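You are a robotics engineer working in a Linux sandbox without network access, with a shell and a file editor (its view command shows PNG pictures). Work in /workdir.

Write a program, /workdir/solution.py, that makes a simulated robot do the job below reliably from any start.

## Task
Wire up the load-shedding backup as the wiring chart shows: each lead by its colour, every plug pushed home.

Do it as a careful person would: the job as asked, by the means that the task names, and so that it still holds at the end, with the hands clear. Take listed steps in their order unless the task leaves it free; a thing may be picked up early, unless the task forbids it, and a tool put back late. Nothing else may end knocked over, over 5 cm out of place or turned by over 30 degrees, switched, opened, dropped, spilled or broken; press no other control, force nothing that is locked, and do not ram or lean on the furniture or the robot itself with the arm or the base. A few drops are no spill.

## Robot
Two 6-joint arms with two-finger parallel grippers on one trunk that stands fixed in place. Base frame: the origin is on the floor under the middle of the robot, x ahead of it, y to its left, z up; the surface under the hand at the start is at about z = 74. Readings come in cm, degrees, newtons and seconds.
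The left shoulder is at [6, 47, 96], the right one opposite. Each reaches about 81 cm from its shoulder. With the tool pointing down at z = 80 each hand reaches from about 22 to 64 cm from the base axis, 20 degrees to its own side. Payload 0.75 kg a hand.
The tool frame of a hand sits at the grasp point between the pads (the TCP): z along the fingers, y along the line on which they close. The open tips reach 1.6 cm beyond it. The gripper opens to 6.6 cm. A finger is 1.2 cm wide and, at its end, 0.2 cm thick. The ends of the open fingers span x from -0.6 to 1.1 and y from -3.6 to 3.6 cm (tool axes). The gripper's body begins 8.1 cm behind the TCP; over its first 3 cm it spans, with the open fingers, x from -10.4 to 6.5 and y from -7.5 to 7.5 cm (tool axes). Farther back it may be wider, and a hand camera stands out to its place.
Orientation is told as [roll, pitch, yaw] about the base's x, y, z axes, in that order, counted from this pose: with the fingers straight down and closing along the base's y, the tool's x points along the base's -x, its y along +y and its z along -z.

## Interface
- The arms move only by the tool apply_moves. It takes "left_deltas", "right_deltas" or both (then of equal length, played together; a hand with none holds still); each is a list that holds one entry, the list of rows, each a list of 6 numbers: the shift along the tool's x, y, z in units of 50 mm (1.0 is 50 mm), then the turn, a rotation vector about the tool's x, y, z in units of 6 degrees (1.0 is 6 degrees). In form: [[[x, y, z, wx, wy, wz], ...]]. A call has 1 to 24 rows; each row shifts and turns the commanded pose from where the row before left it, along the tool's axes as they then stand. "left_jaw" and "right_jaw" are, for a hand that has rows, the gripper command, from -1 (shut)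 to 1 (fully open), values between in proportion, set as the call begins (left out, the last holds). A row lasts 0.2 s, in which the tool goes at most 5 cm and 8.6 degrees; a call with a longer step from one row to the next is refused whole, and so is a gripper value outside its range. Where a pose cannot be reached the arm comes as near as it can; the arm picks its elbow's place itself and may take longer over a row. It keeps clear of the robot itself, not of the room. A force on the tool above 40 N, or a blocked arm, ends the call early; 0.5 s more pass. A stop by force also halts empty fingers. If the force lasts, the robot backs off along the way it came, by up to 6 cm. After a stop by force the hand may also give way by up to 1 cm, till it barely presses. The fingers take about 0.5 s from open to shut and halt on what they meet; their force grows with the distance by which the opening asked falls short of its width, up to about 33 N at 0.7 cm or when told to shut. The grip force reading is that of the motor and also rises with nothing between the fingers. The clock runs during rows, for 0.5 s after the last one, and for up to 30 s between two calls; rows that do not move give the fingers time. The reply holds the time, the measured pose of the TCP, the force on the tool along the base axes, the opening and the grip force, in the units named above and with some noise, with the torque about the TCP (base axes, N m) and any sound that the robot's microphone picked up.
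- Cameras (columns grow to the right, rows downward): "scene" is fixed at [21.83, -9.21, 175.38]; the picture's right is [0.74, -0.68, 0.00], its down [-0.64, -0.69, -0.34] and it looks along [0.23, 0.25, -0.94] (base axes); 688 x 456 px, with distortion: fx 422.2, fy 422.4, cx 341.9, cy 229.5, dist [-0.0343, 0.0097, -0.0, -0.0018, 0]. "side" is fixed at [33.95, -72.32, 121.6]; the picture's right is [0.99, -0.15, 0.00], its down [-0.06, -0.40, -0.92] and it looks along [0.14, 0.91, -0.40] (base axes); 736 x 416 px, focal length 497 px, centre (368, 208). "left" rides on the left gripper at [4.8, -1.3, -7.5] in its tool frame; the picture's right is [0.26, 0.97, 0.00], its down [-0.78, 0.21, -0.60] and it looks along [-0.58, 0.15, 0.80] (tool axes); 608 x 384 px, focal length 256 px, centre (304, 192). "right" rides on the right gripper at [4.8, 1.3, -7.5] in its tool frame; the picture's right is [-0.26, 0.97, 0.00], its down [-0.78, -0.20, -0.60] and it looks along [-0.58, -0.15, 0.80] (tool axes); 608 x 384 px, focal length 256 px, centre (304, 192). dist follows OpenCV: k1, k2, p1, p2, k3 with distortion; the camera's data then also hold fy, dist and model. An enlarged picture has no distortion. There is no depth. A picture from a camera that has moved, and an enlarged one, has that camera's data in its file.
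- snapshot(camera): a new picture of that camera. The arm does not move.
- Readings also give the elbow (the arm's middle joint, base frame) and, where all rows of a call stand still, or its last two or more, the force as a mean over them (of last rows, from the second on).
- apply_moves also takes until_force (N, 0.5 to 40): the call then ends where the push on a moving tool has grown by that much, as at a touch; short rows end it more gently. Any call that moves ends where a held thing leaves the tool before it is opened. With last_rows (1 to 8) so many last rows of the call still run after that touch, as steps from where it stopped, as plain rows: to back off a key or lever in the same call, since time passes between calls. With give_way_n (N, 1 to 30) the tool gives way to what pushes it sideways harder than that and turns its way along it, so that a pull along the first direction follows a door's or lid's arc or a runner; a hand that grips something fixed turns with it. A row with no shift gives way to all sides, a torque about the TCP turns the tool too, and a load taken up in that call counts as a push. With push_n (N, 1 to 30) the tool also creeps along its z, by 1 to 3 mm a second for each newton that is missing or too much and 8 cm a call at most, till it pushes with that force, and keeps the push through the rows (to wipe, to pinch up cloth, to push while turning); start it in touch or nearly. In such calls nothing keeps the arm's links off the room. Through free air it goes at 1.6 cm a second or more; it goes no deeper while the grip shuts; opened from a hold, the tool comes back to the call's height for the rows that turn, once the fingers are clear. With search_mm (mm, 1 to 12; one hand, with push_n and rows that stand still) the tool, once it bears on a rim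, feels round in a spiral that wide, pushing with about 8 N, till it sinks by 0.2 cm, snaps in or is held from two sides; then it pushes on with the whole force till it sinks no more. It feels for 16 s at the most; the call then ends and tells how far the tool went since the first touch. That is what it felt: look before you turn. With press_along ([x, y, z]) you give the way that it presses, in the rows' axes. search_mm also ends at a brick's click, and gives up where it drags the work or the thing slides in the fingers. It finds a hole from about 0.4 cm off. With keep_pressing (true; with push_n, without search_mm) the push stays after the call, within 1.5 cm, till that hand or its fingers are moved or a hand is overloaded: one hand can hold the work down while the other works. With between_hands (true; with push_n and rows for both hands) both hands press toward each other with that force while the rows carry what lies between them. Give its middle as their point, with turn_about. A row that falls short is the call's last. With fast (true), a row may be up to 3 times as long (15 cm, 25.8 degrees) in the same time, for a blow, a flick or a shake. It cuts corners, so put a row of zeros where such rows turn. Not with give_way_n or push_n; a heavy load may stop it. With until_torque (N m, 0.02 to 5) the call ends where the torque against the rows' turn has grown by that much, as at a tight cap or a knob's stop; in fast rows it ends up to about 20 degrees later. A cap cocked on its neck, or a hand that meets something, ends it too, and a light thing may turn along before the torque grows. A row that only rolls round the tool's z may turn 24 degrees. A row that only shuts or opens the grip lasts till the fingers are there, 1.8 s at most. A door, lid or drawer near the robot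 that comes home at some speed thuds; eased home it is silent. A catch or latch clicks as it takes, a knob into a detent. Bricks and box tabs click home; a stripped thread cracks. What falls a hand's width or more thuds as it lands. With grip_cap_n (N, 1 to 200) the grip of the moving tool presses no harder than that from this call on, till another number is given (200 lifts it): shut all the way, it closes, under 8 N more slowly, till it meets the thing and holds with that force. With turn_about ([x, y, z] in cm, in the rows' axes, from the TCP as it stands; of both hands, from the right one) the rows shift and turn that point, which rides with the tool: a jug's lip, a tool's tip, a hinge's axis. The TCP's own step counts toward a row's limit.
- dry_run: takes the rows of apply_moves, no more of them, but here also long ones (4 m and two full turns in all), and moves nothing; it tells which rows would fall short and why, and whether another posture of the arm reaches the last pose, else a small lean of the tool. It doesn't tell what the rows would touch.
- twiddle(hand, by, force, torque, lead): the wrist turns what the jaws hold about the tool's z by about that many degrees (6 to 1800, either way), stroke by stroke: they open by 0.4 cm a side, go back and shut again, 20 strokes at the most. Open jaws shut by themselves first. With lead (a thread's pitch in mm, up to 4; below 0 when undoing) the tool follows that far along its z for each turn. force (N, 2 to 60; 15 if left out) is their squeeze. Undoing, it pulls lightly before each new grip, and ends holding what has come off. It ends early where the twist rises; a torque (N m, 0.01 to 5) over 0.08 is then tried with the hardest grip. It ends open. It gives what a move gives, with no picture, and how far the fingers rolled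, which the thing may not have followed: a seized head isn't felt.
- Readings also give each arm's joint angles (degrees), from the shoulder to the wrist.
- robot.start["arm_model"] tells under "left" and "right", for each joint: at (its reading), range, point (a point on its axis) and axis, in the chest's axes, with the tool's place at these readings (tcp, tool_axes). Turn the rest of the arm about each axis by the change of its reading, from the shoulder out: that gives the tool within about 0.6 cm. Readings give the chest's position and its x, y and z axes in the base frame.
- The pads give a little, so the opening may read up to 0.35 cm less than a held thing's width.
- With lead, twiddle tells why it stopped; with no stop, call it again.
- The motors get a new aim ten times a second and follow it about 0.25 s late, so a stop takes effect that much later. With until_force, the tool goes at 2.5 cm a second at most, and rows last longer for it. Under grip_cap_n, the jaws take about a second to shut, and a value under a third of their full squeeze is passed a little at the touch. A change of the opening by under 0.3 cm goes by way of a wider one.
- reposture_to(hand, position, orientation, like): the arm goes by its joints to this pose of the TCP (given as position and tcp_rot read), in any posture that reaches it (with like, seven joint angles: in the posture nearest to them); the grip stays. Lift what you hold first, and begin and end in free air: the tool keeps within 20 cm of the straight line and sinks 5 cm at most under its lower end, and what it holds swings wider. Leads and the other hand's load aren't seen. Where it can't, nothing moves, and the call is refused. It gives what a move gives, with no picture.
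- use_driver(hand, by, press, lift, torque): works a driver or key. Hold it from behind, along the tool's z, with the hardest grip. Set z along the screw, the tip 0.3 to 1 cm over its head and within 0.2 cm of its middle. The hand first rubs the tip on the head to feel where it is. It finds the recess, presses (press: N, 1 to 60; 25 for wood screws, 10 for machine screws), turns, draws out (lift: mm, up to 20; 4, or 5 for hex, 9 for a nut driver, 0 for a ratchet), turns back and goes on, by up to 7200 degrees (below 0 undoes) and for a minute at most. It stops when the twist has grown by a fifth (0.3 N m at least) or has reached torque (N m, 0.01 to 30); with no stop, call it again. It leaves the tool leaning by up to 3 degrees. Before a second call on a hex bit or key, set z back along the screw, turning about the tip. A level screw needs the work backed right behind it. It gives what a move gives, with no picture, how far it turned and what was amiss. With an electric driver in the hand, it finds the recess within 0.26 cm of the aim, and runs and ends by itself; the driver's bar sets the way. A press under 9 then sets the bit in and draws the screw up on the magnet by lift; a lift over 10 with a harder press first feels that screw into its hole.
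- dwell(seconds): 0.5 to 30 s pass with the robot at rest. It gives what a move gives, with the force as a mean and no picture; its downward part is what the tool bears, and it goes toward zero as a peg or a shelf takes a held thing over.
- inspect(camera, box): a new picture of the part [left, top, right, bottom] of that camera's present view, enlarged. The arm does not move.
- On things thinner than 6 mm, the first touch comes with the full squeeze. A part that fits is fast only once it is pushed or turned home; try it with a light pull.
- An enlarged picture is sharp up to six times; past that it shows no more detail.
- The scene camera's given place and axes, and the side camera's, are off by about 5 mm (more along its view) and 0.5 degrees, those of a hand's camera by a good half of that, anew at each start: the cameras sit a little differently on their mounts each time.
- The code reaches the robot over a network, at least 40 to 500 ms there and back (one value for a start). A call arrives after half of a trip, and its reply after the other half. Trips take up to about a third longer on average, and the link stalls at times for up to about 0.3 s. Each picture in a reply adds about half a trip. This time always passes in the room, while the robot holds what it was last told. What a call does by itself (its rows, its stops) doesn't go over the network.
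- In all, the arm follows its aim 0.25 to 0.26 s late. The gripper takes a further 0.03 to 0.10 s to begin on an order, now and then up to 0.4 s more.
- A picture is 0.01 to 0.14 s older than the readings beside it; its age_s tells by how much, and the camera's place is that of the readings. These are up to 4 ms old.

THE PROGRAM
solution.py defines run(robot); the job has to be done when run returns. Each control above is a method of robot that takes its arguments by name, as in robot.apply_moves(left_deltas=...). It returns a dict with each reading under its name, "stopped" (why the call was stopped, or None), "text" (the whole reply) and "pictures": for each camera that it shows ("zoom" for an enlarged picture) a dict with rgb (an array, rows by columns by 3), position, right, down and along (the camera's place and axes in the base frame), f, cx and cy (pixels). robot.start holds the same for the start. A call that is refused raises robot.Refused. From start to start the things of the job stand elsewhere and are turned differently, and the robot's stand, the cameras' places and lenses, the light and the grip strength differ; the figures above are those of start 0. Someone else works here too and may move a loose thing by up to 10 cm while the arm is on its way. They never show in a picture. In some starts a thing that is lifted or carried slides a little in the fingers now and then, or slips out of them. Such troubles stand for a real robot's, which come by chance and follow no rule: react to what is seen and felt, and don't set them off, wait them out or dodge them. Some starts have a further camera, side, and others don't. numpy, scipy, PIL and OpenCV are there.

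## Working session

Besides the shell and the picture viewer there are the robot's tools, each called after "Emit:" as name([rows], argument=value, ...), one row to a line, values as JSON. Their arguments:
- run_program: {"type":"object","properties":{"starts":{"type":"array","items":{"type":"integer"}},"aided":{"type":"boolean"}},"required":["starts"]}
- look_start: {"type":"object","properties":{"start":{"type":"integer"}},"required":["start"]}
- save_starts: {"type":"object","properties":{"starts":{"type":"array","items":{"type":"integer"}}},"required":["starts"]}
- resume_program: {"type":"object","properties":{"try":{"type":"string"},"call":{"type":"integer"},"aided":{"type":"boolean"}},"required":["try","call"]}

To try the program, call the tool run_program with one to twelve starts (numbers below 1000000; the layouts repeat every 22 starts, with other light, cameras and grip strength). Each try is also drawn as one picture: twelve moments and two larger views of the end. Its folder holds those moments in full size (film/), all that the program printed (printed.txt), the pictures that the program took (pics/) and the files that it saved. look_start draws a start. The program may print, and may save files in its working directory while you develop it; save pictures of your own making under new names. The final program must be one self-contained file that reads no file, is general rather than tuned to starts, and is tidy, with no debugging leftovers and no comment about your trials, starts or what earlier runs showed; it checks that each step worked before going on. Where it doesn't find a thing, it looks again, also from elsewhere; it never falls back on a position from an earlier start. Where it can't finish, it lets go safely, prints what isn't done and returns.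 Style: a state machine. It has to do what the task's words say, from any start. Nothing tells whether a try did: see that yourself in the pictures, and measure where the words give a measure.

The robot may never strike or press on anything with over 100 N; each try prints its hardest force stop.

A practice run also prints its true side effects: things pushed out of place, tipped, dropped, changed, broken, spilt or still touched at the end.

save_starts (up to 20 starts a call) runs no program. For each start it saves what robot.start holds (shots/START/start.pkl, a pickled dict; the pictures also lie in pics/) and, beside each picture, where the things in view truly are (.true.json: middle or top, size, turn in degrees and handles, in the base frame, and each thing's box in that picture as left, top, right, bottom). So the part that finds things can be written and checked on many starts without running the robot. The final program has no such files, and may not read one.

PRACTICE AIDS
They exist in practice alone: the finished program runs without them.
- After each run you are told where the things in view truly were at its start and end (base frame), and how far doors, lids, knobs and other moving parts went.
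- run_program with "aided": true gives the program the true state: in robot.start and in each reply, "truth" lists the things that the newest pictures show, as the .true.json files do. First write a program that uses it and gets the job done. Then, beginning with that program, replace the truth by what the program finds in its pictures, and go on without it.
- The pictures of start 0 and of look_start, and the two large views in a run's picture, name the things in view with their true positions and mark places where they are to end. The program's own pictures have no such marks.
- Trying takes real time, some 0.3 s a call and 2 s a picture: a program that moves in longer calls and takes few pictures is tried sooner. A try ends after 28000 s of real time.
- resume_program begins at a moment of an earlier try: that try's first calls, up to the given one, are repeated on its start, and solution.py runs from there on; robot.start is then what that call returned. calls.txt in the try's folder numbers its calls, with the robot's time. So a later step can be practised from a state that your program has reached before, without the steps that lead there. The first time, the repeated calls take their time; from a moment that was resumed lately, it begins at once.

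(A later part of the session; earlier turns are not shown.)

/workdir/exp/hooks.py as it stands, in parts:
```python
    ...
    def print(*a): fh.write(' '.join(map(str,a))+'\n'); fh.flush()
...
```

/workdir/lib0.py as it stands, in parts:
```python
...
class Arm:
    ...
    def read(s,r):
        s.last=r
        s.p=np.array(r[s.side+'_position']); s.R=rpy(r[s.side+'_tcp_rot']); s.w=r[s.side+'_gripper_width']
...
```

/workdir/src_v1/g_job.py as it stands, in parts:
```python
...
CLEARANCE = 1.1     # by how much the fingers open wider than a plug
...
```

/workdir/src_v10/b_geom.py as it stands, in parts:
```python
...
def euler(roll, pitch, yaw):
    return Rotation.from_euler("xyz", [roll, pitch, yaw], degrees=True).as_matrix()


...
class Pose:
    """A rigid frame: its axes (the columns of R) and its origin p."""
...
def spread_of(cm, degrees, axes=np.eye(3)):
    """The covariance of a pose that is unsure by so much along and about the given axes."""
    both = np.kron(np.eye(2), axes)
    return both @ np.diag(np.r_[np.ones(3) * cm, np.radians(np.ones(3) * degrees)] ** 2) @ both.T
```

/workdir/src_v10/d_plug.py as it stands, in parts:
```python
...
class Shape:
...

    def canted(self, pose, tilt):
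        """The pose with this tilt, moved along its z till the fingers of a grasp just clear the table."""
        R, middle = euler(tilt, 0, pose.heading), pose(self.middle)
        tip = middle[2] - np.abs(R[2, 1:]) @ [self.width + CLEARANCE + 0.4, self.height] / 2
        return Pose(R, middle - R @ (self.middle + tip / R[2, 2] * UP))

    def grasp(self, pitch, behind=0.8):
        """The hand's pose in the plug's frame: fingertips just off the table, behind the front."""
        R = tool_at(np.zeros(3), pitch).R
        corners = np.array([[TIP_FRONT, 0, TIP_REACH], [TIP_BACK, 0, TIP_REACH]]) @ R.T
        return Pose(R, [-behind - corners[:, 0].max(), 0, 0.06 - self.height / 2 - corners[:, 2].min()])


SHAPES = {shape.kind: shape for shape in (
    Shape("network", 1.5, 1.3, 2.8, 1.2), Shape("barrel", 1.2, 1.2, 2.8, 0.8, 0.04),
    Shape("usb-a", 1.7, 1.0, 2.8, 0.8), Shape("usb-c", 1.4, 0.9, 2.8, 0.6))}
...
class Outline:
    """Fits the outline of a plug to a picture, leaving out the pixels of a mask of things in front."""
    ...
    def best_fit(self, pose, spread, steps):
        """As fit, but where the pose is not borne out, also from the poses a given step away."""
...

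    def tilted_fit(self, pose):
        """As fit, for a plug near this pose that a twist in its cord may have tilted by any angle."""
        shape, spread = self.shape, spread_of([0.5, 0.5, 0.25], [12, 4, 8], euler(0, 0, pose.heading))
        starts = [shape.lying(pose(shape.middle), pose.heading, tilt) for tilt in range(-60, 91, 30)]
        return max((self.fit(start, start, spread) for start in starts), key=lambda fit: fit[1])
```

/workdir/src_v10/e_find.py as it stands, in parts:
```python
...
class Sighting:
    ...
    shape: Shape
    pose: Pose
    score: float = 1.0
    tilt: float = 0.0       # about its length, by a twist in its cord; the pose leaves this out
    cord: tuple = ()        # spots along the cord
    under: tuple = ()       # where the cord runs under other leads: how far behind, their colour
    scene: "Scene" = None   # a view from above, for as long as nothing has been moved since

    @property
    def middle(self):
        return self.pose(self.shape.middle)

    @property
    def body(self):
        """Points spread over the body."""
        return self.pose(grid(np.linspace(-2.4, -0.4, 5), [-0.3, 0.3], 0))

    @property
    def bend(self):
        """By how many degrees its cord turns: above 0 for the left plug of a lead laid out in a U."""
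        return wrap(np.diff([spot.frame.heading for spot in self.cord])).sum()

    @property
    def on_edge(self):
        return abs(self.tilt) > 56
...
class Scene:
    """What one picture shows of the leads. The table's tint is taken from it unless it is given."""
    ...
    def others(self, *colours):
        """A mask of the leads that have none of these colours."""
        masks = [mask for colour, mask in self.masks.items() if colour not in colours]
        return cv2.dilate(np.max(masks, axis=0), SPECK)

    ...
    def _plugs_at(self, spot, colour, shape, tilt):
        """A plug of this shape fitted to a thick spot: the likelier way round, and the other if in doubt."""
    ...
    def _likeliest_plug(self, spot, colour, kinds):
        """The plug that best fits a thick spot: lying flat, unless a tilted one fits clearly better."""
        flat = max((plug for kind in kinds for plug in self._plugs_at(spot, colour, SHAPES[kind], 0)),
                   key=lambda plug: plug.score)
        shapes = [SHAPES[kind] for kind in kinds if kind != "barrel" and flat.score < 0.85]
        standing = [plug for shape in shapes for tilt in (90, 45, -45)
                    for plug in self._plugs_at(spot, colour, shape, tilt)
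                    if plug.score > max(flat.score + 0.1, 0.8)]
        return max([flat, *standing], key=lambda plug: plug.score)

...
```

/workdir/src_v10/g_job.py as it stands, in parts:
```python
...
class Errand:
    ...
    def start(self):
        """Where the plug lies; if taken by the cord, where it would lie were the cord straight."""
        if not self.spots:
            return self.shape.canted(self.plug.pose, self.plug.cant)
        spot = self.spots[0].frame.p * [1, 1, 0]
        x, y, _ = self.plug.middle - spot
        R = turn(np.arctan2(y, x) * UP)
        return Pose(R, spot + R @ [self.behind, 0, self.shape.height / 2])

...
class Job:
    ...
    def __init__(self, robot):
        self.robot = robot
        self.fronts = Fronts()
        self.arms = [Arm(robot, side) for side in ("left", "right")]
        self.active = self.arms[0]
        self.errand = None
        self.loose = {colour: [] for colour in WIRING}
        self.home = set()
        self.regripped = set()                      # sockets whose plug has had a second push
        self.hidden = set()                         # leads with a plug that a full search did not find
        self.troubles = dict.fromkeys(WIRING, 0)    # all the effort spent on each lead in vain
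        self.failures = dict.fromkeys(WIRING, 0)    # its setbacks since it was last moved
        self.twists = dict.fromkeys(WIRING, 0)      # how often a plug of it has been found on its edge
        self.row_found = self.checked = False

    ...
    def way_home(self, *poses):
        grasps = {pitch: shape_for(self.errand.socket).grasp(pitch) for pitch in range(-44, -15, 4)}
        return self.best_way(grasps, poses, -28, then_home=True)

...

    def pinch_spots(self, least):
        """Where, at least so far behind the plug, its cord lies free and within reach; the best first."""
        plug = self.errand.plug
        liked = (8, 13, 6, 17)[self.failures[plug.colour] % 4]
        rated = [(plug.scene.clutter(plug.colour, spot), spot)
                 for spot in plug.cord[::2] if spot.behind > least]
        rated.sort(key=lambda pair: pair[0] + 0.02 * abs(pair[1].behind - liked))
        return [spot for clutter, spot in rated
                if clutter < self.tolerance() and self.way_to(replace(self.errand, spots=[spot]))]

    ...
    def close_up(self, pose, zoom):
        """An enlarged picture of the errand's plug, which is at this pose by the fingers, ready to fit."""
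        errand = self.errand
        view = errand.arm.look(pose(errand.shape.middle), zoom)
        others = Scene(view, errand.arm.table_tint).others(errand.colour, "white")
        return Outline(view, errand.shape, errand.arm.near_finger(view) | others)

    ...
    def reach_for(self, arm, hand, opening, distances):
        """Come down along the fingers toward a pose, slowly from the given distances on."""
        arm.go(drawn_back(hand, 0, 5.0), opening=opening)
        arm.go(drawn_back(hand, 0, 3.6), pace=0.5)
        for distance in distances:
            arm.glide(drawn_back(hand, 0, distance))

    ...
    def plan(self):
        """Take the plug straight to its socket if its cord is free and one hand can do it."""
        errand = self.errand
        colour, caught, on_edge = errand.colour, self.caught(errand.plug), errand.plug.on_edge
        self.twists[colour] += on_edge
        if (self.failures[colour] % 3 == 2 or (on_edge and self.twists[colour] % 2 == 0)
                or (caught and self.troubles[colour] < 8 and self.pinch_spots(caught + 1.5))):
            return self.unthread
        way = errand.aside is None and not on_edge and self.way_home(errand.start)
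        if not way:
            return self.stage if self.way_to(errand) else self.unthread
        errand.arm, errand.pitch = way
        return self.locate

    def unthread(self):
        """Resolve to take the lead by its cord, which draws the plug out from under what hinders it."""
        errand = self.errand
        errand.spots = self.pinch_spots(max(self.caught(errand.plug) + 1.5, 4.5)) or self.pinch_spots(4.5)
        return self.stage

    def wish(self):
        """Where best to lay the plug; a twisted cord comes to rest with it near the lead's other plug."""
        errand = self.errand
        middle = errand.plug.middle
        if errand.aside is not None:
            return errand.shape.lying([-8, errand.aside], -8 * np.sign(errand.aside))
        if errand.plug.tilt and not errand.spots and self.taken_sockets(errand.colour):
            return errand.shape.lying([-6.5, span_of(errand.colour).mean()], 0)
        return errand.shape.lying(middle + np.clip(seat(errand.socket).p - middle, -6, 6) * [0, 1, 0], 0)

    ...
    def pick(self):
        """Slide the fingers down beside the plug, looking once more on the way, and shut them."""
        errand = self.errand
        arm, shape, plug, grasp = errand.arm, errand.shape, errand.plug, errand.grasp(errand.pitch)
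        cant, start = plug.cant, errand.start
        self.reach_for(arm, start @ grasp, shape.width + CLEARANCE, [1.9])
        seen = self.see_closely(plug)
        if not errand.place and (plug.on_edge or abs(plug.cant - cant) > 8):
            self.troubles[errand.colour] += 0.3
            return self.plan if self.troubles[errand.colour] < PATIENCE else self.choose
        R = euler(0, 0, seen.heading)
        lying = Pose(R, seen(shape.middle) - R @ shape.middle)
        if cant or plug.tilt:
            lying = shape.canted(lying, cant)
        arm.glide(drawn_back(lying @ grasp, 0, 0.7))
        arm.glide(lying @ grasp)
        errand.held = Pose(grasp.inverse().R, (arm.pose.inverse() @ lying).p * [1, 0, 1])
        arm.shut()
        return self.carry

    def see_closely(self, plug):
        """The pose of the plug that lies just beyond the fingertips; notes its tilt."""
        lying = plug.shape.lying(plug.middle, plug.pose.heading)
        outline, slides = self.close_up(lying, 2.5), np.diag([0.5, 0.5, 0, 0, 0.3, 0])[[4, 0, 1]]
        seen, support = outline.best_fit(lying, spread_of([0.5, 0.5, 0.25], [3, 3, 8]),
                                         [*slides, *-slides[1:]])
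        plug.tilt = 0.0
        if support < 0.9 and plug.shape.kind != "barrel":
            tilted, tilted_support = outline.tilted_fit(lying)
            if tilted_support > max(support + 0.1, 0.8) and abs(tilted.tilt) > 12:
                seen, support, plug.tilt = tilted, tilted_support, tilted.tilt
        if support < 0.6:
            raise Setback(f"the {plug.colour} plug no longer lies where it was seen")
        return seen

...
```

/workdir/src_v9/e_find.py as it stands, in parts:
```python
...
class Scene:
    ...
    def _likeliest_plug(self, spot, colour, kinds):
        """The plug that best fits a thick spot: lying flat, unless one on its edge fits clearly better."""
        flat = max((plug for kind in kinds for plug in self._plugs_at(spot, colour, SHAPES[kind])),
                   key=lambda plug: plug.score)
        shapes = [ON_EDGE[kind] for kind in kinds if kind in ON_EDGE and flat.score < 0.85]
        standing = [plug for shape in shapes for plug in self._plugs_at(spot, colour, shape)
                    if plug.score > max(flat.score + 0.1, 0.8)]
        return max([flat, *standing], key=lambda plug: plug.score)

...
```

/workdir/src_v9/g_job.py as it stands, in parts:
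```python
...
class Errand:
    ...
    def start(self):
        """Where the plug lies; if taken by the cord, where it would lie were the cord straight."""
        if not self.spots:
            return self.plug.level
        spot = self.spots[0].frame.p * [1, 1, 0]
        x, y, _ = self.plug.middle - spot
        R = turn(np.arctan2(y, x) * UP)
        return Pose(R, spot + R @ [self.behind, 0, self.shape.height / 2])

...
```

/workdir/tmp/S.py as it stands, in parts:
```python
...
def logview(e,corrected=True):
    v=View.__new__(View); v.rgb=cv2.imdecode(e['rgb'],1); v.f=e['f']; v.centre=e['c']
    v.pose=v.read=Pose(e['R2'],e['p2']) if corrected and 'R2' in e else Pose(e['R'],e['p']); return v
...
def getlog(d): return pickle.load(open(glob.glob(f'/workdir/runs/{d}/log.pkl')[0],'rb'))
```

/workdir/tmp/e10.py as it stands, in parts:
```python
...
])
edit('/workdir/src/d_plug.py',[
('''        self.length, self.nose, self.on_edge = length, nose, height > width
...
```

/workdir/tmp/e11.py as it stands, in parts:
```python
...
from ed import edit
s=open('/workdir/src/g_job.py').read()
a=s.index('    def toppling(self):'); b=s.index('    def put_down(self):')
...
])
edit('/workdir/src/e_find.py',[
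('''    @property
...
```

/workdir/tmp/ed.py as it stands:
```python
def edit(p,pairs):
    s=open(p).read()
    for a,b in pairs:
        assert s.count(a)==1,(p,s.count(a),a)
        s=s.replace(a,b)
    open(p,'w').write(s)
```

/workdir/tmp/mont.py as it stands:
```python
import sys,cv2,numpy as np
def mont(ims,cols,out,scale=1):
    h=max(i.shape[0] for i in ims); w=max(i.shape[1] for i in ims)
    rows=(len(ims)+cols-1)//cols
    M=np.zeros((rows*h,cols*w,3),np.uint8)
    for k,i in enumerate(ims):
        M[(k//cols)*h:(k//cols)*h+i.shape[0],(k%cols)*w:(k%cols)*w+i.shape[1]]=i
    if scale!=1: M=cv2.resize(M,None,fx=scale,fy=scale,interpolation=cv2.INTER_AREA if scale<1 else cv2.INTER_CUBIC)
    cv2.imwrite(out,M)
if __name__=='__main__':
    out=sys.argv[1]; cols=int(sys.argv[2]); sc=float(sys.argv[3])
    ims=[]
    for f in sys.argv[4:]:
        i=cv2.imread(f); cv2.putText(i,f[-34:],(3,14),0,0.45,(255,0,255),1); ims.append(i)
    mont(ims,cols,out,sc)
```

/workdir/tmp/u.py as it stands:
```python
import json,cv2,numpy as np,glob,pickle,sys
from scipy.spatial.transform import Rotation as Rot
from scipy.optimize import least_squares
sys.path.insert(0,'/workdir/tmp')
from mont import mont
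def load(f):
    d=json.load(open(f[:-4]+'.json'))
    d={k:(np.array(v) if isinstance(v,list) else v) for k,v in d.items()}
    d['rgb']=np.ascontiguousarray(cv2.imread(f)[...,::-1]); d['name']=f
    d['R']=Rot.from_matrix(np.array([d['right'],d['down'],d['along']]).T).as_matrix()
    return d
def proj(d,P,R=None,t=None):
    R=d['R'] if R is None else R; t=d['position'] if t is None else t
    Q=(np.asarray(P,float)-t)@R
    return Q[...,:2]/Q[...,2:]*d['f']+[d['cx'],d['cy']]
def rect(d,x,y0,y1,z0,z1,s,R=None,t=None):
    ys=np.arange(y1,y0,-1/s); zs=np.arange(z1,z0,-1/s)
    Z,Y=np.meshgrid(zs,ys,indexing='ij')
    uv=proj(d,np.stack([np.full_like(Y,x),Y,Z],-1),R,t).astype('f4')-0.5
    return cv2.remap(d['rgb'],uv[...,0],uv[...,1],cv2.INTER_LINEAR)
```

```bash
cd /workdir && python3 tmp/mont.py tmp/m.jpg 4 0.6 $(for n in 015 016 017 022 026 027 030 034 041 045 048 052; do echo runs/036_start132/dbg/$n.jpg; done); cat > tmp/t_r.py <<'E'
from S import *
L=getlog('036_start132')
for n in (17,22,27):
    e=L[n-1]; print(n,e['state'])
    for f in e['fits']:
        P=Pose(f[3],f[4]); Q=Pose(f[1],f[2]); print('   start tilt %4.0f'%Q.tilt,Q([-1.4,0,0]),'-> %4.0f'%P.tilt,P([-1.4,0,0]),Rotation.from_matrix(P.R).as_euler('xyz',degrees=True),'%.2f'%f[5])
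E
cd tmp; python3 t_r.py
```

```text
17 pick
   start tilt    0 [-15.27  38.43   0.45] ->    0 [-15.27  38.43   0.45] [  0.00   0.00  51.28] 0.00
   start tilt    0 [-15.23  38.48   0.86] ->    0 [-15.23  38.48   0.86] [  0.00  17.19  51.28] 0.00
   start tilt    0 [-14.96  38.82   0.45] ->    0 [-14.96  38.82   0.45] [  0.00   0.00  51.28] 0.00
   start tilt    0 [-15.66  38.74   0.45] ->    0 [-16.05  38.37   0.32] [ 0.02 -0.21 38.45] 0.00
   start tilt    0 [-15.59  38.04   0.45] ->    0 [-15.59  38.04   0.45] [  0.00   0.00  51.28] 0.00
   start tilt    0 [-14.88  38.12   0.45] ->    3 [-14.94  38.11   0.79] [  2.71   6.26  51.28] 0.68
   start tilt  -60 [-15.27  38.43   0.78] ->  -62 [-15.10  38.12   0.73] [-62.32  -0.37  52.51] 0.53
   start tilt  -30 [-15.27  38.43   0.68] ->  -30 [-15.27  38.43   0.68] [-30.00   0.00  51.28] 0.00
   start tilt    0 [-15.27  38.43   0.45] ->    0 [-15.27  38.43   0.45] [  0.00   0.00  51.28] 0.00
   start tilt   30 [-15.27  38.43   0.68] ->   30 [-15.27  38.43   0.68] [ 30.00   0.00  51.28] 0.00
   start tilt   60 [-15.27  38.43   0.78] ->   60 [-15.27  38.43   0.78] [ 60.00   0.00  51.28] 0.00
   start tilt  -90 [-15.27  38.43   0.70] ->   88 [-15.39  37.80   0.95] [87.77 -2.09 51.06] 0.49
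22 pick
   start tilt    0 [-15.01  38.65   0.45] ->    1 [-14.69  38.63   0.27] [ 0.98 -1.66 41.99] 0.18
   start tilt    0 [-14.98  38.70   0.86] ->   -4 [-14.70  38.45   1.08] [-4.18 12.77 55.88] 0.29
   start tilt    0 [-14.71  39.04   0.45] ->    6 [-14.65  38.36   0.87] [ 6.44 -5.98 50.85] 0.62
   start tilt    0 [-15.41  38.95   0.45] ->    0 [-15.41  38.95   0.45] [  0.00   0.00  52.77] 0.00
   start tilt    0 [-15.32  38.25   0.45] ->    1 [-15.19  38.00   0.65] [ 0.97 -3.36 39.26] 0.21
   start tilt    0 [-14.62  38.34   0.45] ->    0 [-14.73  38.26   0.72] [  0.34   4.31  51.65] 0.62
   start tilt  -60 [-15.01  38.65   0.78] ->  -47 [-14.73  38.34   0.77] [-46.95  -0.46  52.58] 1.00
   start tilt  -30 [-15.01  38.65   0.68] ->  -47 [-14.73  38.34   0.77] [-46.85  -0.70  52.58] 1.00
   start tilt    0 [-15.01  38.65   0.45] ->  -47 [-14.65  38.71   0.25] [-47.47 -13.93  46.49] 0.25
   start tilt   30 [-15.01  38.65   0.68] ->   12 [-14.67  38.44   0.65] [ 11.93   4.06  52.61] 0.58
   start tilt   60 [-15.01  38.65   0.78] ->   60 [-15.01  38.65   0.78] [ 60.00   0.00  52.77] 0.00
   start tilt  -90 [-15.01  38.65   0.70] ->   89 [-15.13  37.94   1.05] [89.31 -2.96 49.97] 0.45
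27 pick
   start tilt    0 [-15.18  38.57   0.45] ->    1 [-15.67  38.11   1.44] [  0.69   7.67  48.73] 0.49
   start tilt    0 [-15.14  38.62   0.86] ->   -9 [-14.73  38.43   0.59] [-9.13  4.57 50.71] 0.52
   start tilt    0 [-14.87  38.97   0.45] ->   -0 [-14.88  38.60   0.52] [-0.33  0.21 50.36] 0.26
   start tilt    0 [-15.58  38.88   0.45] ->    0 [-15.58  38.88   0.45] [  0.00   0.00  52.39] 0.00
   start tilt    0 [-15.49  38.18   0.45] ->   -4 [-15.26  38.07   0.53] [-4.15  2.31 54.02] 0.21
   start tilt    0 [-14.78  38.27   0.45] ->    1 [-14.90  38.01   0.37] [ 0.92 -2.39 54.59] 0.87
   start tilt  -60 [-15.18  38.57   0.78] ->  -51 [-14.90  38.03   0.41] [-51.02   2.93  51.74] 0.79
   start tilt  -30 [-15.18  38.57   0.68] ->  -31 [-15.19  38.30   1.19] [-31.23   0.18  52.40] 0.68
   start tilt    0 [-15.18  38.57   0.45] ->  -10 [-15.24  38.09   0.65] [-9.63 -2.12 54.69] 0.35
   start tilt   30 [-15.18  38.57   0.68] ->   22 [-15.11  38.13   0.86] [ 22.24   3.72  50.82] 0.75
   start tilt   60 [-15.18  38.57   0.78] ->   51 [-15.43  38.33   1.33] [50.83 -1.34 51.49] 0.39
   start tilt  -90 [-15.18  38.57   0.70] ->   80 [-15.46  38.34   1.34] [ 80.03  14.43  49.06] 0.48
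```

View /workdir/tmp/m.jpg

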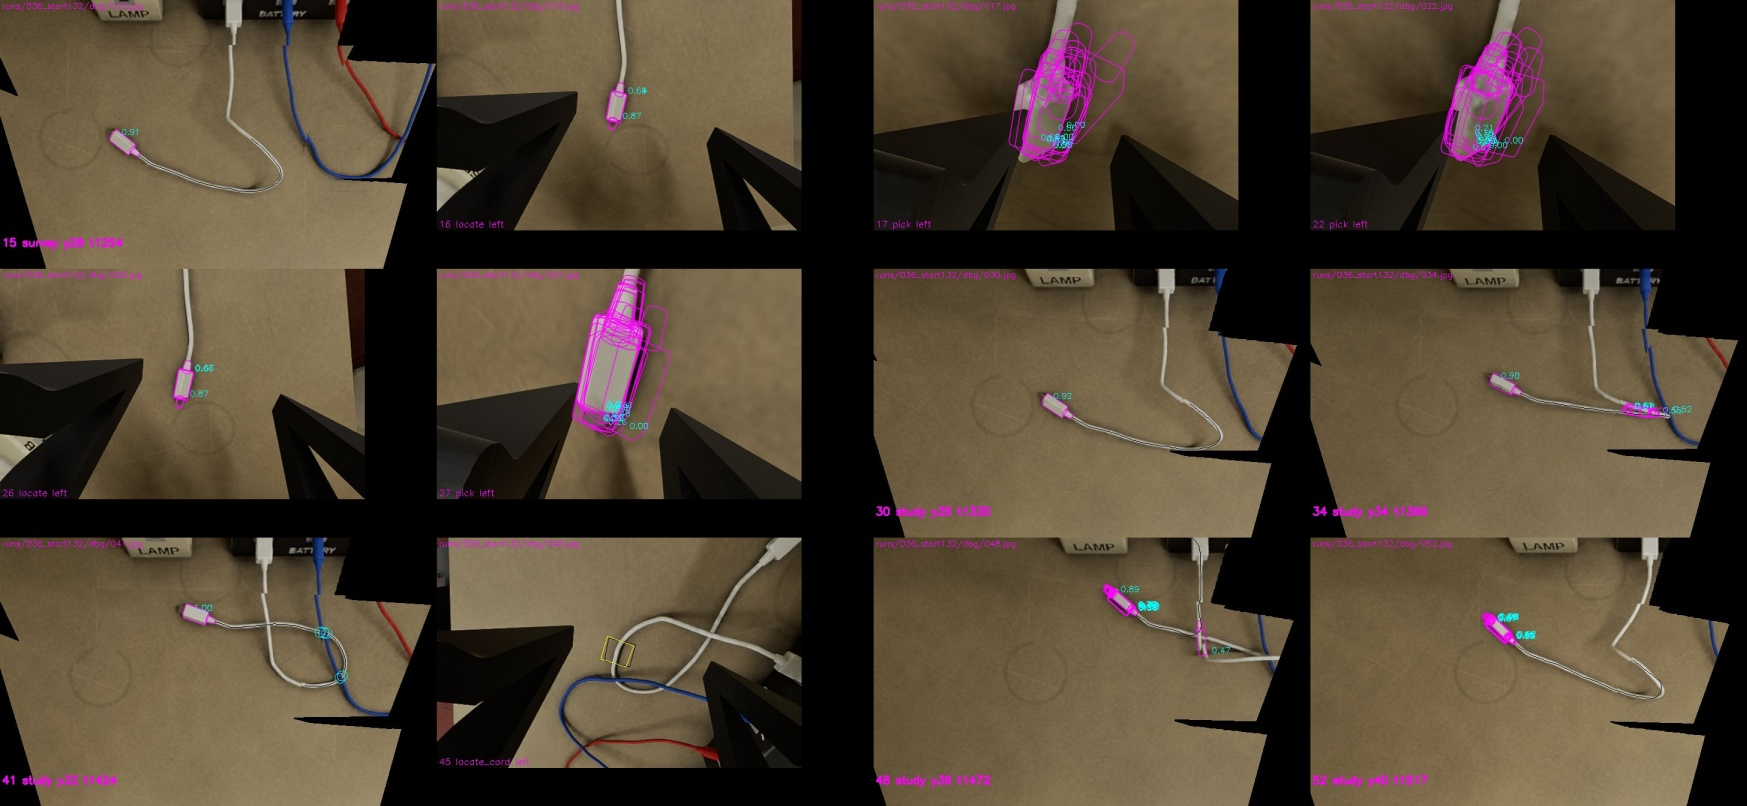

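```bash
cd /workdir && cat > tmp/e12.py <<'E'
import sys; sys.path.insert(0,'/workdir/tmp')
from ed import edit
s=open('/workdir/src/d_plug.py').read()
a=s.index('    def canted(self'); b=s.index('    def grasp(self')
open('/workdir/src/d_plug.py','w').write(s[:a]+s[b:])
edit('/workdir/src/e_find.py',[
('''    @property
    def on_edge(self):
        return abs(self.tilt) > 56

    @property
    def cant(self):
        """How far the hand leans with the plug; the fingers square up the rest of its tilt."""
        return 0.0 if self.on_edge or abs(self.tilt) < 20 else self.tilt - 15 * np.sign(self.tilt)
''','''    @property
    def level(self):
        return self.shape.lying(self.middle, self.pose.heading)

    @property
    def twisted(self):
        """Whether it is tilted too far for the fingers to square it up."""
        return abs(self.tilt) > 27
'''),
('''        standing = [plug for shape in shapes for tilt in (90, 45, -45)
                    for plug in self._plugs_at(spot, colour, shape, tilt)
''','''        standing = [plug for shape in shapes for plug in self._plugs_at(spot, colour, shape, 90)
'''),
('''lying flat, unless a tilted one fits clearly better.''','''lying flat, unless one on its edge fits clearly better.'''),
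])
edit('/workdir/src/g_job.py',[
('''            return self.shape.canted(self.plug.pose, self.plug.cant)
''','''            return self.plug.level
'''),
('''# how often a plug of it has been found on its edge''','''# how often a plug of it has been found twisted'''),
('''        """Take the plug straight to its socket if its cord is free and one hand can do it."""
        errand = self.errand
        colour, caught, on_edge = errand.colour, self.caught(errand.plug), errand.plug.on_edge
        self.twists[colour] += on_edge
        if (self.failures[colour] % 3 == 2 or (on_edge and self.twists[colour] % 2 == 0)
                or (caught and self.troubles[colour] < 8 and self.pinch_spots(caught + 1.5))):
            return self.unthread
        way = errand.aside is None and not on_edge and self.way_home(errand.start)
''','''        """Take the plug straight to its socket if it lies flat, its cord is free and one hand can do it."""
        errand = self.errand
        colour, caught, twisted = errand.colour, self.caught(errand.plug), errand.plug.twisted
        self.twists[colour] += twisted
        if self.failures[colour] % 3 == 2 or (twisted and self.twists[colour] % 2 == 0):
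            return self.unthread
        if caught and not self.twists[colour] and self.troubles[colour] < 8 and self.pinch_spots(caught + 1.5):
            return self.unthread
        way = errand.aside is None and not twisted and self.way_home(errand.start)
'''),
('''        if errand.plug.tilt and not errand.spots''','''        if errand.plug.twisted and not errand.spots'''),
('''        cant, start = plug.cant, errand.start
        self.reach_for(arm, start @ grasp, shape.width + CLEARANCE, [1.9])
        seen = self.see_closely(plug)
        if not errand.place and (plug.on_edge or abs(plug.cant - cant) > 8):
''','''        self.reach_for(arm, plug.level @ grasp, shape.width + CLEARANCE, [1.9])
        seen = self.see_closely(plug)
        if plug.twisted and not errand.place:
'''),
('''        lying = Pose(R, seen(shape.middle) - R @ shape.middle)
        if cant or plug.tilt:
            lying = shape.canted(lying, cant)
''','''        lying = Pose(R, seen(shape.middle) - R @ shape.middle)
        if plug.tilt:
            lying = shape.lying(seen(shape.middle), seen.heading)
'''),
('''        lying = plug.shape.lying(plug.middle, plug.pose.heading)
        outline, slides = self.close_up(lying, 2.5), np.diag([0.5, 0.5, 0, 0, 0.3, 0])[[4, 0, 1]]
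        seen, support = outline.best_fit(lying, spread_of([0.5, 0.5, 0.25], [3, 3, 8]),
                                         [*slides, *-slides[1:]])
''','''        outline, slides = self.close_up(plug.level, 2.5), np.diag([0.5, 0.5, 0, 0, 0.3, 0])[[4, 0, 1]]
        seen, support = outline.best_fit(plug.level, spread_of([0.5, 0.5, 0.25], [3, 3, 8]),
                                         [*slides, *-slides[1:]])
'''),
('''outline.tilted_fit(lying)''','''outline.tilted_fit(plug.level, seen)'''),
])
edit('/workdir/src/d_plug.py',[
('''    def tilted_fit(self, pose):
        """As fit, for a plug near this pose that a twist in its cord may have tilted by any angle."""
        shape, spread = self.shape, spread_of([0.5, 0.5, 0.25], [12, 4, 8], euler(0, 0, pose.heading))
        starts = [shape.lying(pose(shape.middle), pose.heading, tilt) for tilt in range(-60, 91, 30)]
''','''    def tilted_fit(self, *poses):
        """As fit, for a plug near one of the poses that a twist in its cord may have tilted by any angle."""
        shape, spread = self.shape, spread_of([0.5, 0.5, 0.25], [12, 4, 8], euler(0, 0, poses[0].heading))
        starts = [shape.lying(pose(shape.middle), pose.heading, tilt)
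                  for pose in poses for tilt in range(-60, 91, 30)]
'''),
])
E
python3 tmp/e12.py && ./build.sh && python3 tmp/unused.py; cat > tmp/t_r.py <<'E'
from S import *
for run in ('036_start132','035_start148','033_start132'):
  for e in getlog(run):
    if e['state']!='pick': continue
    kind,R,p=e['fits'][0][:3]; v=logview(e); shape=SHAPES[kind]; lying=Pose(R,p)
    O=Outline(v,shape,Scene(v,e['tint']).others(e['colour'],'white')); sl=np.diag([0.5, 0.5, 0, 0, 0.3, 0])[[4, 0, 1]]
    seen,sup=O.best_fit(lying,spread_of([0.5, 0.5, 0.25], [3, 3, 8]),[*sl,*-sl[1:]]); t=time.time()
    P,s=O.tilted_fit(lying,seen); print(run,e['n'],'flat %.2f tilted %.2f %.0f'%(sup,s,P.tilt),'%.1fs'%(time.time()-t))
E
cd tmp; python3 t_r.py
```

```text
1957 solution.py
never read: ['_', 'run']
long [1589]
[]
036_start132 17 flat 0.55 tilted 0.81 -45 1.2s
036_start132 22 flat 0.47 tilted 0.65 -66 1.2s
036_start132 27 flat 0.88 tilted 1.00 -50 1.3s
036_start132 36 flat 0.33 tilted 0.88 -89 1.3s
036_start132 38 flat 0.61 tilted 1.00 -87 1.3s
035_start148 11 flat 0.69 tilted 0.91 -89 1.4s
035_start148 16 flat 0.73 tilted 1.00 90 1.4s
035_start148 21 flat 0.78 tilted 1.00 -90 1.3s
035_start148 23 flat 0.77 tilted 1.00 89 1.3s
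035_start148 28 flat 0.72 tilted 0.96 -88 1.3s
035_start148 30 flat 0.78 tilted 0.99 89 1.4s
035_start148 35 flat 0.81 tilted 0.97 -90 1.3s
035_start148 37 flat 0.80 tilted 0.94 86 1.4s
035_start148 42 flat 0.80 tilted 0.91 89 1.3s
035_start148 47 flat 0.79 tilted 0.99 90 1.3s
035_start148 52 flat 0.81 tilted 1.00 90 1.3s
035_start148 54 flat 0.77 tilted 1.00 90 1.4s
035_start148 59 flat 0.79 tilted 1.00 -90 1.3s
035_start148 64 flat 0.84 tilted 1.00 89 1.3s
035_start148 69 flat 0.81 tilted 1.00 -74 1.3s
035_start148 71 flat 0.81 tilted 1.00 -75 1.3s
035_start148 76 flat 0.75 tilted 1.00 -90 1.4s
035_start148 78 flat 0.79 tilted 0.99 90 1.3s
033_start132 23 flat 0.51 tilted 1.00 -88 1.2s
033_start132 32 flat 0.83 tilted 0.91 -0 1.2s
```

```bash
cd /workdir && python3 - <<'E'
import sys; sys.path.insert(0,'/workdir/tmp')
from ed import edit
edit('/workdir/src/g_job.py',[
('''        if caught and not self.twists[colour] and self.troubles[colour] < 8 and self.pinch_spots(caught + 1.5):
''','''        if caught and self.troubles[colour] < 8 and not self.twists[colour] and self.pinch_spots(caught + 1):
'''.replace("caught + 1)","caught)")),
('''        """Where, at least so far behind the plug, its cord lies free and within reach; the best first."""''',
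 '''        """Where, well beyond so far behind the plug, its cord lies free and within reach; the best first."""'''),
('''if spot.behind > least]''','''if spot.behind > beyond + 1.5]'''),
('''    def pinch_spots(self, least):''','''    def pinch_spots(self, beyond):'''),
('''self.pinch_spots(max(self.caught(errand.plug) + 1.5, 4.5)) or self.pinch_spots(4.5)''','''self.pinch_spots(max(self.caught(errand.plug), 3)) or self.pinch_spots(3)'''),
])
E
./build.sh && python3 tmp/unused.py; rm -rf src_v10; cp -r src src_v10; ./build.sh exp/dbg.py
```

```text
1957 solution.py
never read: ['_', 'run']
long []
[]
1960 solution.py
```

Emit:
run_program(starts=[154,149,170,146,133,153])

```text
start 154: the program ran to its end; ended at 1030 s after 626 calls; force stops 0; side effects: none; picture: runs/037_start154/film.png
truly, at the start (base frame, cm): blue lead middle [36.6, 37.5, 74.2]; blue plug middle [47.6, 43.5, 74.6], turned -83.0 degrees; blue plug middle [48.7, 34.3, 74.6], turned -83.0 degrees; white lead middle [35.6, 20.7, 74.2]; white plug middle [44.6, 27.9, 74.4], turned -81.0 degrees; white plug middle [48.9, 19.3, 74.5], turned -75.0 degrees; red lead middle [29.6, 18.4, 74.3]; red plug middle [40.5, 23.7, 74.6], turned -85.0 degrees; red plug middle [41.7, 16.6, 74.6], turned -77.0 degrees; green lead middle [38.1, -7.3, 74.3]; green plug middle [49.1, -1.1, 74.6], turned -82.0 degrees; green plug middle [50.5, -10.2, 74.6], turned -82.0 degrees; yellow lead middle [36.9, -12.3, 74.3]; yellow plug middle [48.2, -6.4, 74.6], turned -84.0 degrees; yellow plug middle [49.1, -15.6, 74.6], turned -84.0 degrees
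truly, at the end (base frame, cm): blue lead middle [46.6, 20.1, 75.8]; blue plug middle [57.6, 28.5, 77.8], turned -90.0 degrees; blue plug middle [57.6, 12.0, 77.8], turned -90.0 degrees; white lead middle [47.7, 40.5, 76.1]; white plug middle [57.5, 46.5, 77.8], turned 90.0 degrees; white plug middle [57.6, 34.5, 77.8], turned 90.0 degrees; red lead middle [47.9, 9.5, 75.8]; red plug middle [57.6, 22.5, 77.8], turned -90.0 degrees; red plug middle [57.6, -3.5, 77.8], turned -89.0 degrees; green lead middle [46.3, -21.1, 75.8]; green plug middle [57.8, -15.5, 77.8], turned -90.0 degrees; green plug middle [57.8, -27.0, 77.8], turned -90.0 degrees; yellow lead middle [46.5, -1.6, 75.8]; yellow plug middle [57.8, 6.0, 77.8], turned -90.0 degrees; yellow plug middle [57.8, -9.4, 77.8], turned -90.0 degrees

start 149: the program ran to its end; ended at 910 s after 588 calls; force stops 0; side effects: none; picture: runs/037_start149/film.png
truly, at the start (base frame, cm): blue lead middle [37.7, 28.3, 74.2]; blue plug middle [49.1, 33.3, 74.6], turned -88.0 degrees; blue plug middle [49.5, 24.1, 74.6], turned -88.0 degrees; white lead middle [31.1, 4.1, 74.4]; white plug middle [41.5, 11.3, 74.4], turned -75.0 degrees; white plug middle [43.0, 2.5, 74.5], turned -74.0 degrees; red lead middle [31.2, -6.1, 74.4]; red plug middle [42.5, -3.6, 74.6], turned -103.0 degrees; red plug middle [42.8, -12.3, 74.6], turned -101.0 degrees; green lead middle [27.8, -24.5, 74.2]; green plug middle [38.3, -17.3, 74.6], turned -77.0 degrees; green plug middle [40.4, -26.3, 74.6], turned -77.0 degrees; yellow lead middle [30.2, -50.0, 74.3]; yellow plug middle [37.7, -39.9, 74.6], turned -58.0 degrees; yellow plug middle [42.6, -47.6, 74.6], turned -58.0 degrees
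truly, at the end (base frame, cm): blue lead middle [41.6, 0.3, 75.8]; blue plug middle [52.6, 8.5, 77.8], turned -90.0 degrees; blue plug middle [52.6, -8.0, 77.8], turned -91.0 degrees; white lead middle [41.3, 19.9, 75.9]; white plug middle [52.5, 26.5, 77.8], turned -90.0 degrees; white plug middle [52.6, 14.5, 77.8], turned -90.0 degrees; red lead middle [43.0, -10.2, 75.9]; red plug middle [52.6, 2.6, 77.8], turned -91.0 degrees; red plug middle [52.6, -23.5, 77.9], turned -91.0 degrees; green lead middle [41.3, -41.0, 75.8]; green plug middle [52.8, -35.5, 77.8], turned -90.0 degrees; green plug middle [52.8, -47.0, 77.8], turned -90.0 degrees; yellow lead middle [41.5, -21.6, 75.8]; yellow plug middle [52.8, -14.0, 77.8], turned -90.0 degrees; yellow plug middle [52.8, -29.5, 77.8], turned -90.0 degrees

start 170: the program ran to its end; ended at 835 s after 505 calls; force stops 0; side effects: none; picture: runs/037_start170/film.png
truly, at the start (base frame, cm): blue lead middle [30.2, 18.5, 74.2]; blue plug middle [41.4, 23.8, 74.6], turned -86.0 degrees; blue plug middle [42.2, 14.5, 74.6], turned -83.0 degrees; white lead middle [33.7, 11.0, 74.3]; white plug middle [43.3, 19.0, 74.4], turned -67.0 degrees; white plug middle [46.1, 10.3, 74.5], turned -75.0 degrees; red lead middle [34.7, 0.0, 74.2]; red plug middle [47.4, 1.3, 74.6], turned -105.0 degrees; red plug middle [44.4, -7.4, 74.6], turned -107.0 degrees; green lead middle [34.7, -11.6, 74.3]; green plug middle [47.0, -14.5, 74.6], turned -125.0 degrees; green plug middle [41.8, -22.0, 74.6], turned -125.0 degrees; yellow lead middle [36.5, -36.2, 74.3]; yellow plug middle [47.8, -30.6, 74.6], turned -85.0 degrees; yellow plug middle [48.6, -39.8, 74.6], turned -85.0 degrees
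truly, at the end (base frame, cm): blue lead middle [41.5, 10.3, 75.9]; blue plug middle [52.6, 18.5, 77.8], turned -90.0 degrees; blue plug middle [52.6, 2.1, 77.8], turned -93.0 degrees; white lead middle [41.3, 30.3, 76.1]; white plug middle [52.5, 36.5, 77.9], turned -90.0 degrees; white plug middle [52.6, 24.5, 77.9], turned -90.0 degrees; red lead middle [43.0, -0.4, 75.8]; red plug middle [52.6, 12.5, 77.8], turned -90.0 degrees; red plug middle [52.6, -13.5, 77.8], turned -90.0 degrees; green lead middle [41.3, -31.1, 75.9]; green plug middle [52.8, -25.5, 77.8], turned -90.0 degrees; green plug middle [52.8, -37.0, 77.8], turned -90.0 degrees; yellow lead middle [41.5, -11.7, 75.7]; yellow plug middle [52.8, -4.0, 77.8], turned -90.0 degrees; yellow plug middle [52.8, -19.5, 77.8], turned -90.0 degrees

start 146: the program ran to its end; ended at 771 s after 515 calls; force stops 0; side effects: none; picture: runs/037_start146/film.png
truly, at the start (base frame, cm): blue lead middle [29.1, 36.8, 74.2]; blue plug middle [41.6, 36.8, 74.6], turned -111.0 degrees; blue plug middle [38.2, 28.3, 74.6], turned -111.0 degrees; white lead middle [27.2, 19.7, 74.2]; white plug middle [39.4, 21.2, 74.4], turned -103.0 degrees; white plug middle [37.5, 13.1, 74.5], turned -104.0 degrees; red lead middle [31.9, 7.4, 74.2]; red plug middle [44.0, 4.4, 74.6], turned -126.0 degrees; red plug middle [38.6, -3.1, 74.6], turned -126.0 degrees; green lead middle [29.4, -14.6, 74.3]; green plug middle [40.1, -8.2, 74.6], turned -79.0 degrees; green plug middle [42.0, -17.2, 74.6], turned -80.0 degrees; yellow lead middle [27.6, -26.2, 74.3]; yellow plug middle [40.4, -25.6, 74.6], turned -110.0 degrees; yellow plug middle [37.2, -34.2, 74.6], turned -110.0 degrees; wiring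 chart middle [73.8, 8.0, 87.3], turned -94.0 degrees
truly, at the end (base frame, cm): blue lead middle [36.6, 10.1, 75.8]; blue plug middle [47.6, 18.5, 77.8], turned -90.0 degrees; blue plug middle [47.6, 2.0, 77.8], turned -90.0 degrees; white lead middle [36.3, 30.3, 76.0]; white plug middle [47.5, 36.5, 77.8], turned -90.0 degrees; white plug middle [47.6, 24.5, 77.8], turned -90.0 degrees; red lead middle [38.0, -0.3, 75.8]; red plug middle [47.6, 12.5, 77.8], turned -90.0 degrees; red plug middle [47.6, -13.5, 77.8], turned -90.0 degrees; green lead middle [36.3, -31.1, 75.8]; green plug middle [47.8, -25.5, 77.8], turned -90.0 degrees; green plug middle [47.8, -37.0, 77.8], turned -90.0 degrees; yellow lead middle [36.5, -11.6, 75.8]; yellow plug middle [47.8, -4.0, 77.8], turned -90.0 degrees; yellow plug middle [47.8, -19.5, 77.8], turned -90.0 degrees

start 133: the program ran to its end; ended at 751 s after 499 calls; force stops 0; side effects: none; picture: runs/037_start133/film.png
truly, at the start (base frame, cm): blue lead middle [27.7, 15.0, 74.3]; blue plug middle [39.9, 17.2, 74.6], turned -100.0 degrees; blue plug middle [38.4, 8.9, 74.6], turned -101.0 degrees; white lead middle [34.7, 11.4, 74.2]; white plug middle [47.3, 12.5, 74.4], turned -106.0 degrees; white plug middle [44.2, 3.9, 74.5], turned -104.0 degrees; red lead middle [31.5, -3.6, 74.2]; red plug middle [44.0, -2.9, 74.6], turned -108.0 degrees; red plug middle [41.1, -11.6, 74.6], turned -109.0 degrees; green lead middle [32.3, -18.9, 74.3]; green plug middle [44.9, -18.6, 74.6], turned -110.0 degrees; green plug middle [41.8, -27.3, 74.6], turned -110.0 degrees; yellow lead middle [33.9, -40.1, 74.3]; yellow plug middle [45.6, -35.5, 74.6], turned -90.0 degrees; yellow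 plug middle [45.7, -44.7, 74.6], turned -90.0 degrees
truly, at the end (base frame, cm): blue lead middle [41.5, 0.4, 75.8]; blue plug middle [52.6, 8.5, 77.8], turned -90.0 degrees; blue plug middle [52.6, -8.0, 77.8], turned -91.0 degrees; white lead middle [43.1, 19.5, 76.1]; white plug middle [52.4, 26.5, 77.9], turned 90.0 degrees; white plug middle [52.6, 14.5, 77.8], turned 90.0 degrees; red lead middle [42.9, -10.6, 75.6]; red plug middle [52.6, 2.5, 77.6], turned -91.0 degrees; red plug middle [52.6, -23.5, 77.8], turned -91.0 degrees; green lead middle [41.3, -41.0, 75.8]; green plug middle [52.8, -35.5, 77.8], turned -90.0 degrees; green plug middle [52.8, -47.0, 77.8], turned -90.0 degrees; yellow lead middle [41.5, -21.6, 75.8]; yellow plug middle [52.8, -14.0, 77.8], turned -90.0 degrees; yellow plug middle [52.8, -29.5, 77.8], turned -90.0 degrees

start 153: the program ran to its end; ended at 840 s after 549 calls; force stops 0; side effects: none; picture: runs/037_start153/film.png
truly, at the start (base frame, cm): blue lead middle [27.9, 41.7, 74.2]; blue plug middle [40.0, 45.7, 74.6], turned -93.0 degrees; blue plug middle [39.1, 36.6, 74.6], turned -95.0 degrees; white lead middle [28.4, 42.2, 74.5]; white plug middle [41.7, 40.9, 74.4], turned -110.0 degrees; white plug middle [35.5, 32.9, 74.5], turned -116.0 degrees; red lead middle [31.3, 24.1, 74.2]; red plug middle [43.6, 22.3, 74.6], turned -120.0 degrees; red plug middle [39.0, 14.3, 74.6], turned -120.0 degrees; green lead middle [27.2, -6.3, 74.3]; green plug middle [37.8, 0.6, 74.6], turned -78.0 degrees; green plug middle [39.7, -8.4, 74.6], turned -78.0 degrees; yellow lead middle [28.3, -21.2, 74.3]; yellow plug middle [40.8, -19.1, 74.6], turned -102.0 degrees; yellow plug middle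 [38.9, -28.1, 74.6], turned -102.0 degrees
truly, at the end (base frame, cm): blue lead middle [36.6, 20.1, 75.8]; blue plug middle [47.6, 28.5, 77.8], turned -90.0 degrees; blue plug middle [47.6, 12.0, 77.8], turned -90.0 degrees; white lead middle [36.3, 40.3, 75.7]; white plug middle [47.4, 46.5, 77.6], turned -90.0 degrees; white plug middle [47.6, 34.5, 77.8], turned -90.0 degrees; red lead middle [37.9, 9.6, 75.7]; red plug middle [47.6, 22.5, 77.8], turned -90.0 degrees; red plug middle [47.5, -3.4, 77.8], turned -94.0 degrees; green lead middle [36.3, -21.1, 75.8]; green plug middle [47.8, -15.5, 77.8], turned -90.0 degrees; green plug middle [47.8, -27.0, 77.8], turned -90.0 degrees; yellow lead middle [36.5, -1.7, 75.8]; yellow plug middle [47.8, 6.0, 77.8], turned -90.0 degrees; yellow plug middle [47.8, -9.5, 77.8], turned -90.0 degrees
```

```bash
cd /workdir && ls runs | tail -20 && for d in runs/037_start133 runs/037_start153; do echo == $d; cat $d/printed.txt | head -20; grep -n -i -E "gap|Setback|TILT|rolled|regrip" $d/trace.txt | cut -c1-200 | head -60; done
```

```text
029_start124
030_start110
030_start125
030_start126
030_start127
030_start129
030_start131
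031_start132
031_start148
032_start132
033_start132
034_start127
035_start148
036_start132
037_start133
037_start146
037_start149
037_start153
037_start154
037_start170
== runs/037_start133
24:   rolled -16
26:   gap BATTERY 12 V 0.05 n62 s1.00 pic 71
35:   gap ROUTER 12 V 0.02 n74 s1.00 pic 82
44:   gap FIBRE LAN 0.03 n43 s1.00 pic 93
53:   gap ROUTER WAN 0.06 n42 s1.00 pic 104
62:   gap BATTERY 9 V -0.09 n43 s1.00 pic 115
71:   gap FIBRE 9 V -0.12 n52 s1.00 pic 126
80:   gap ROUTER LAN -0.04 n30 s1.00 pic 137
89:   gap PHONE LAN -0.01 n20 s1.00 pic 148
98:   gap BATTERY USB 0.01 n32 s1.00 pic 159
107:   gap LAMP USB -0.05 n17 s0.89 pic 170
109:   gap LAMP USB -0.03 n15 s0.86 pic 172
110:   gap BATTERY USB 0.09 n31 s0.89 pic 174
111:   gap BATTERY 9 V -0.10 n31 s1.00 pic 175
112:   gap BATTERY 12 V 0.05 n31 s1.00 pic 176
113:   gap FIBRE 9 V -0.09 n44 s1.00 pic 178
114:   gap FIBRE LAN 0.04 n44 s1.00 pic 179
115:   gap ROUTER 12 V 0.08 n28 s0.87 pic 181
116:   gap ROUTER WAN 0.02 n28 s0.99 pic 182
117:   gap ROUTER LAN -0.02 n28 s1.00 pic 183
118:   gap PHONE LAN -0.05 n19 s1.00 pic 185
== runs/037_start153
23:   rolled -24
25:   gap ROUTER 12 V 0.02 n53 s1.00 pic 70
34:   gap BATTERY 12 V 0.08 n59 s1.00 pic 81
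46:   gap FIBRE LAN -0.02 n55 s1.00 pic 100
55:   gap ROUTER WAN 0.06 n42 s1.00 pic 111
64:   gap FIBRE 9 V -0.07 n39 s1.00 pic 122
73:   gap BATTERY 9 V -0.01 n35 s1.00 pic 133
82:   gap ROUTER LAN 0.00 n30 s1.00 pic 144
91:   gap PHONE LAN 0.02 n18 s0.99 pic 155
103:   gap BATTERY USB 0.12 n29 s0.98 pic 171
112:   gap LAMP USB -0.13 n17 s0.89 pic 182
114:   gap LAMP USB -0.02 n16 s0.85 pic 184
115:   gap BATTERY USB 0.18 n22 s0.90 pic 186
116:   gap BATTERY 9 V -0.03 n22 s1.00 pic 187
117:   gap BATTERY 12 V 0.04 n22 s1.00 pic 188
118:   gap FIBRE 9 V -0.12 n34 s1.00 pic 190
119:   gap FIBRE LAN 0.01 n34 s1.00 pic 191
120:   gap ROUTER 12 V 0.08 n33 s1.00 pic 193
121:   gap ROUTER WAN 0.07 n33 s1.00 pic 194
122:   gap ROUTER LAN -0.01 n33 s1.00 pic 195
123:   gap PHONE LAN -0.02 n21 s1.00 pic 197
```

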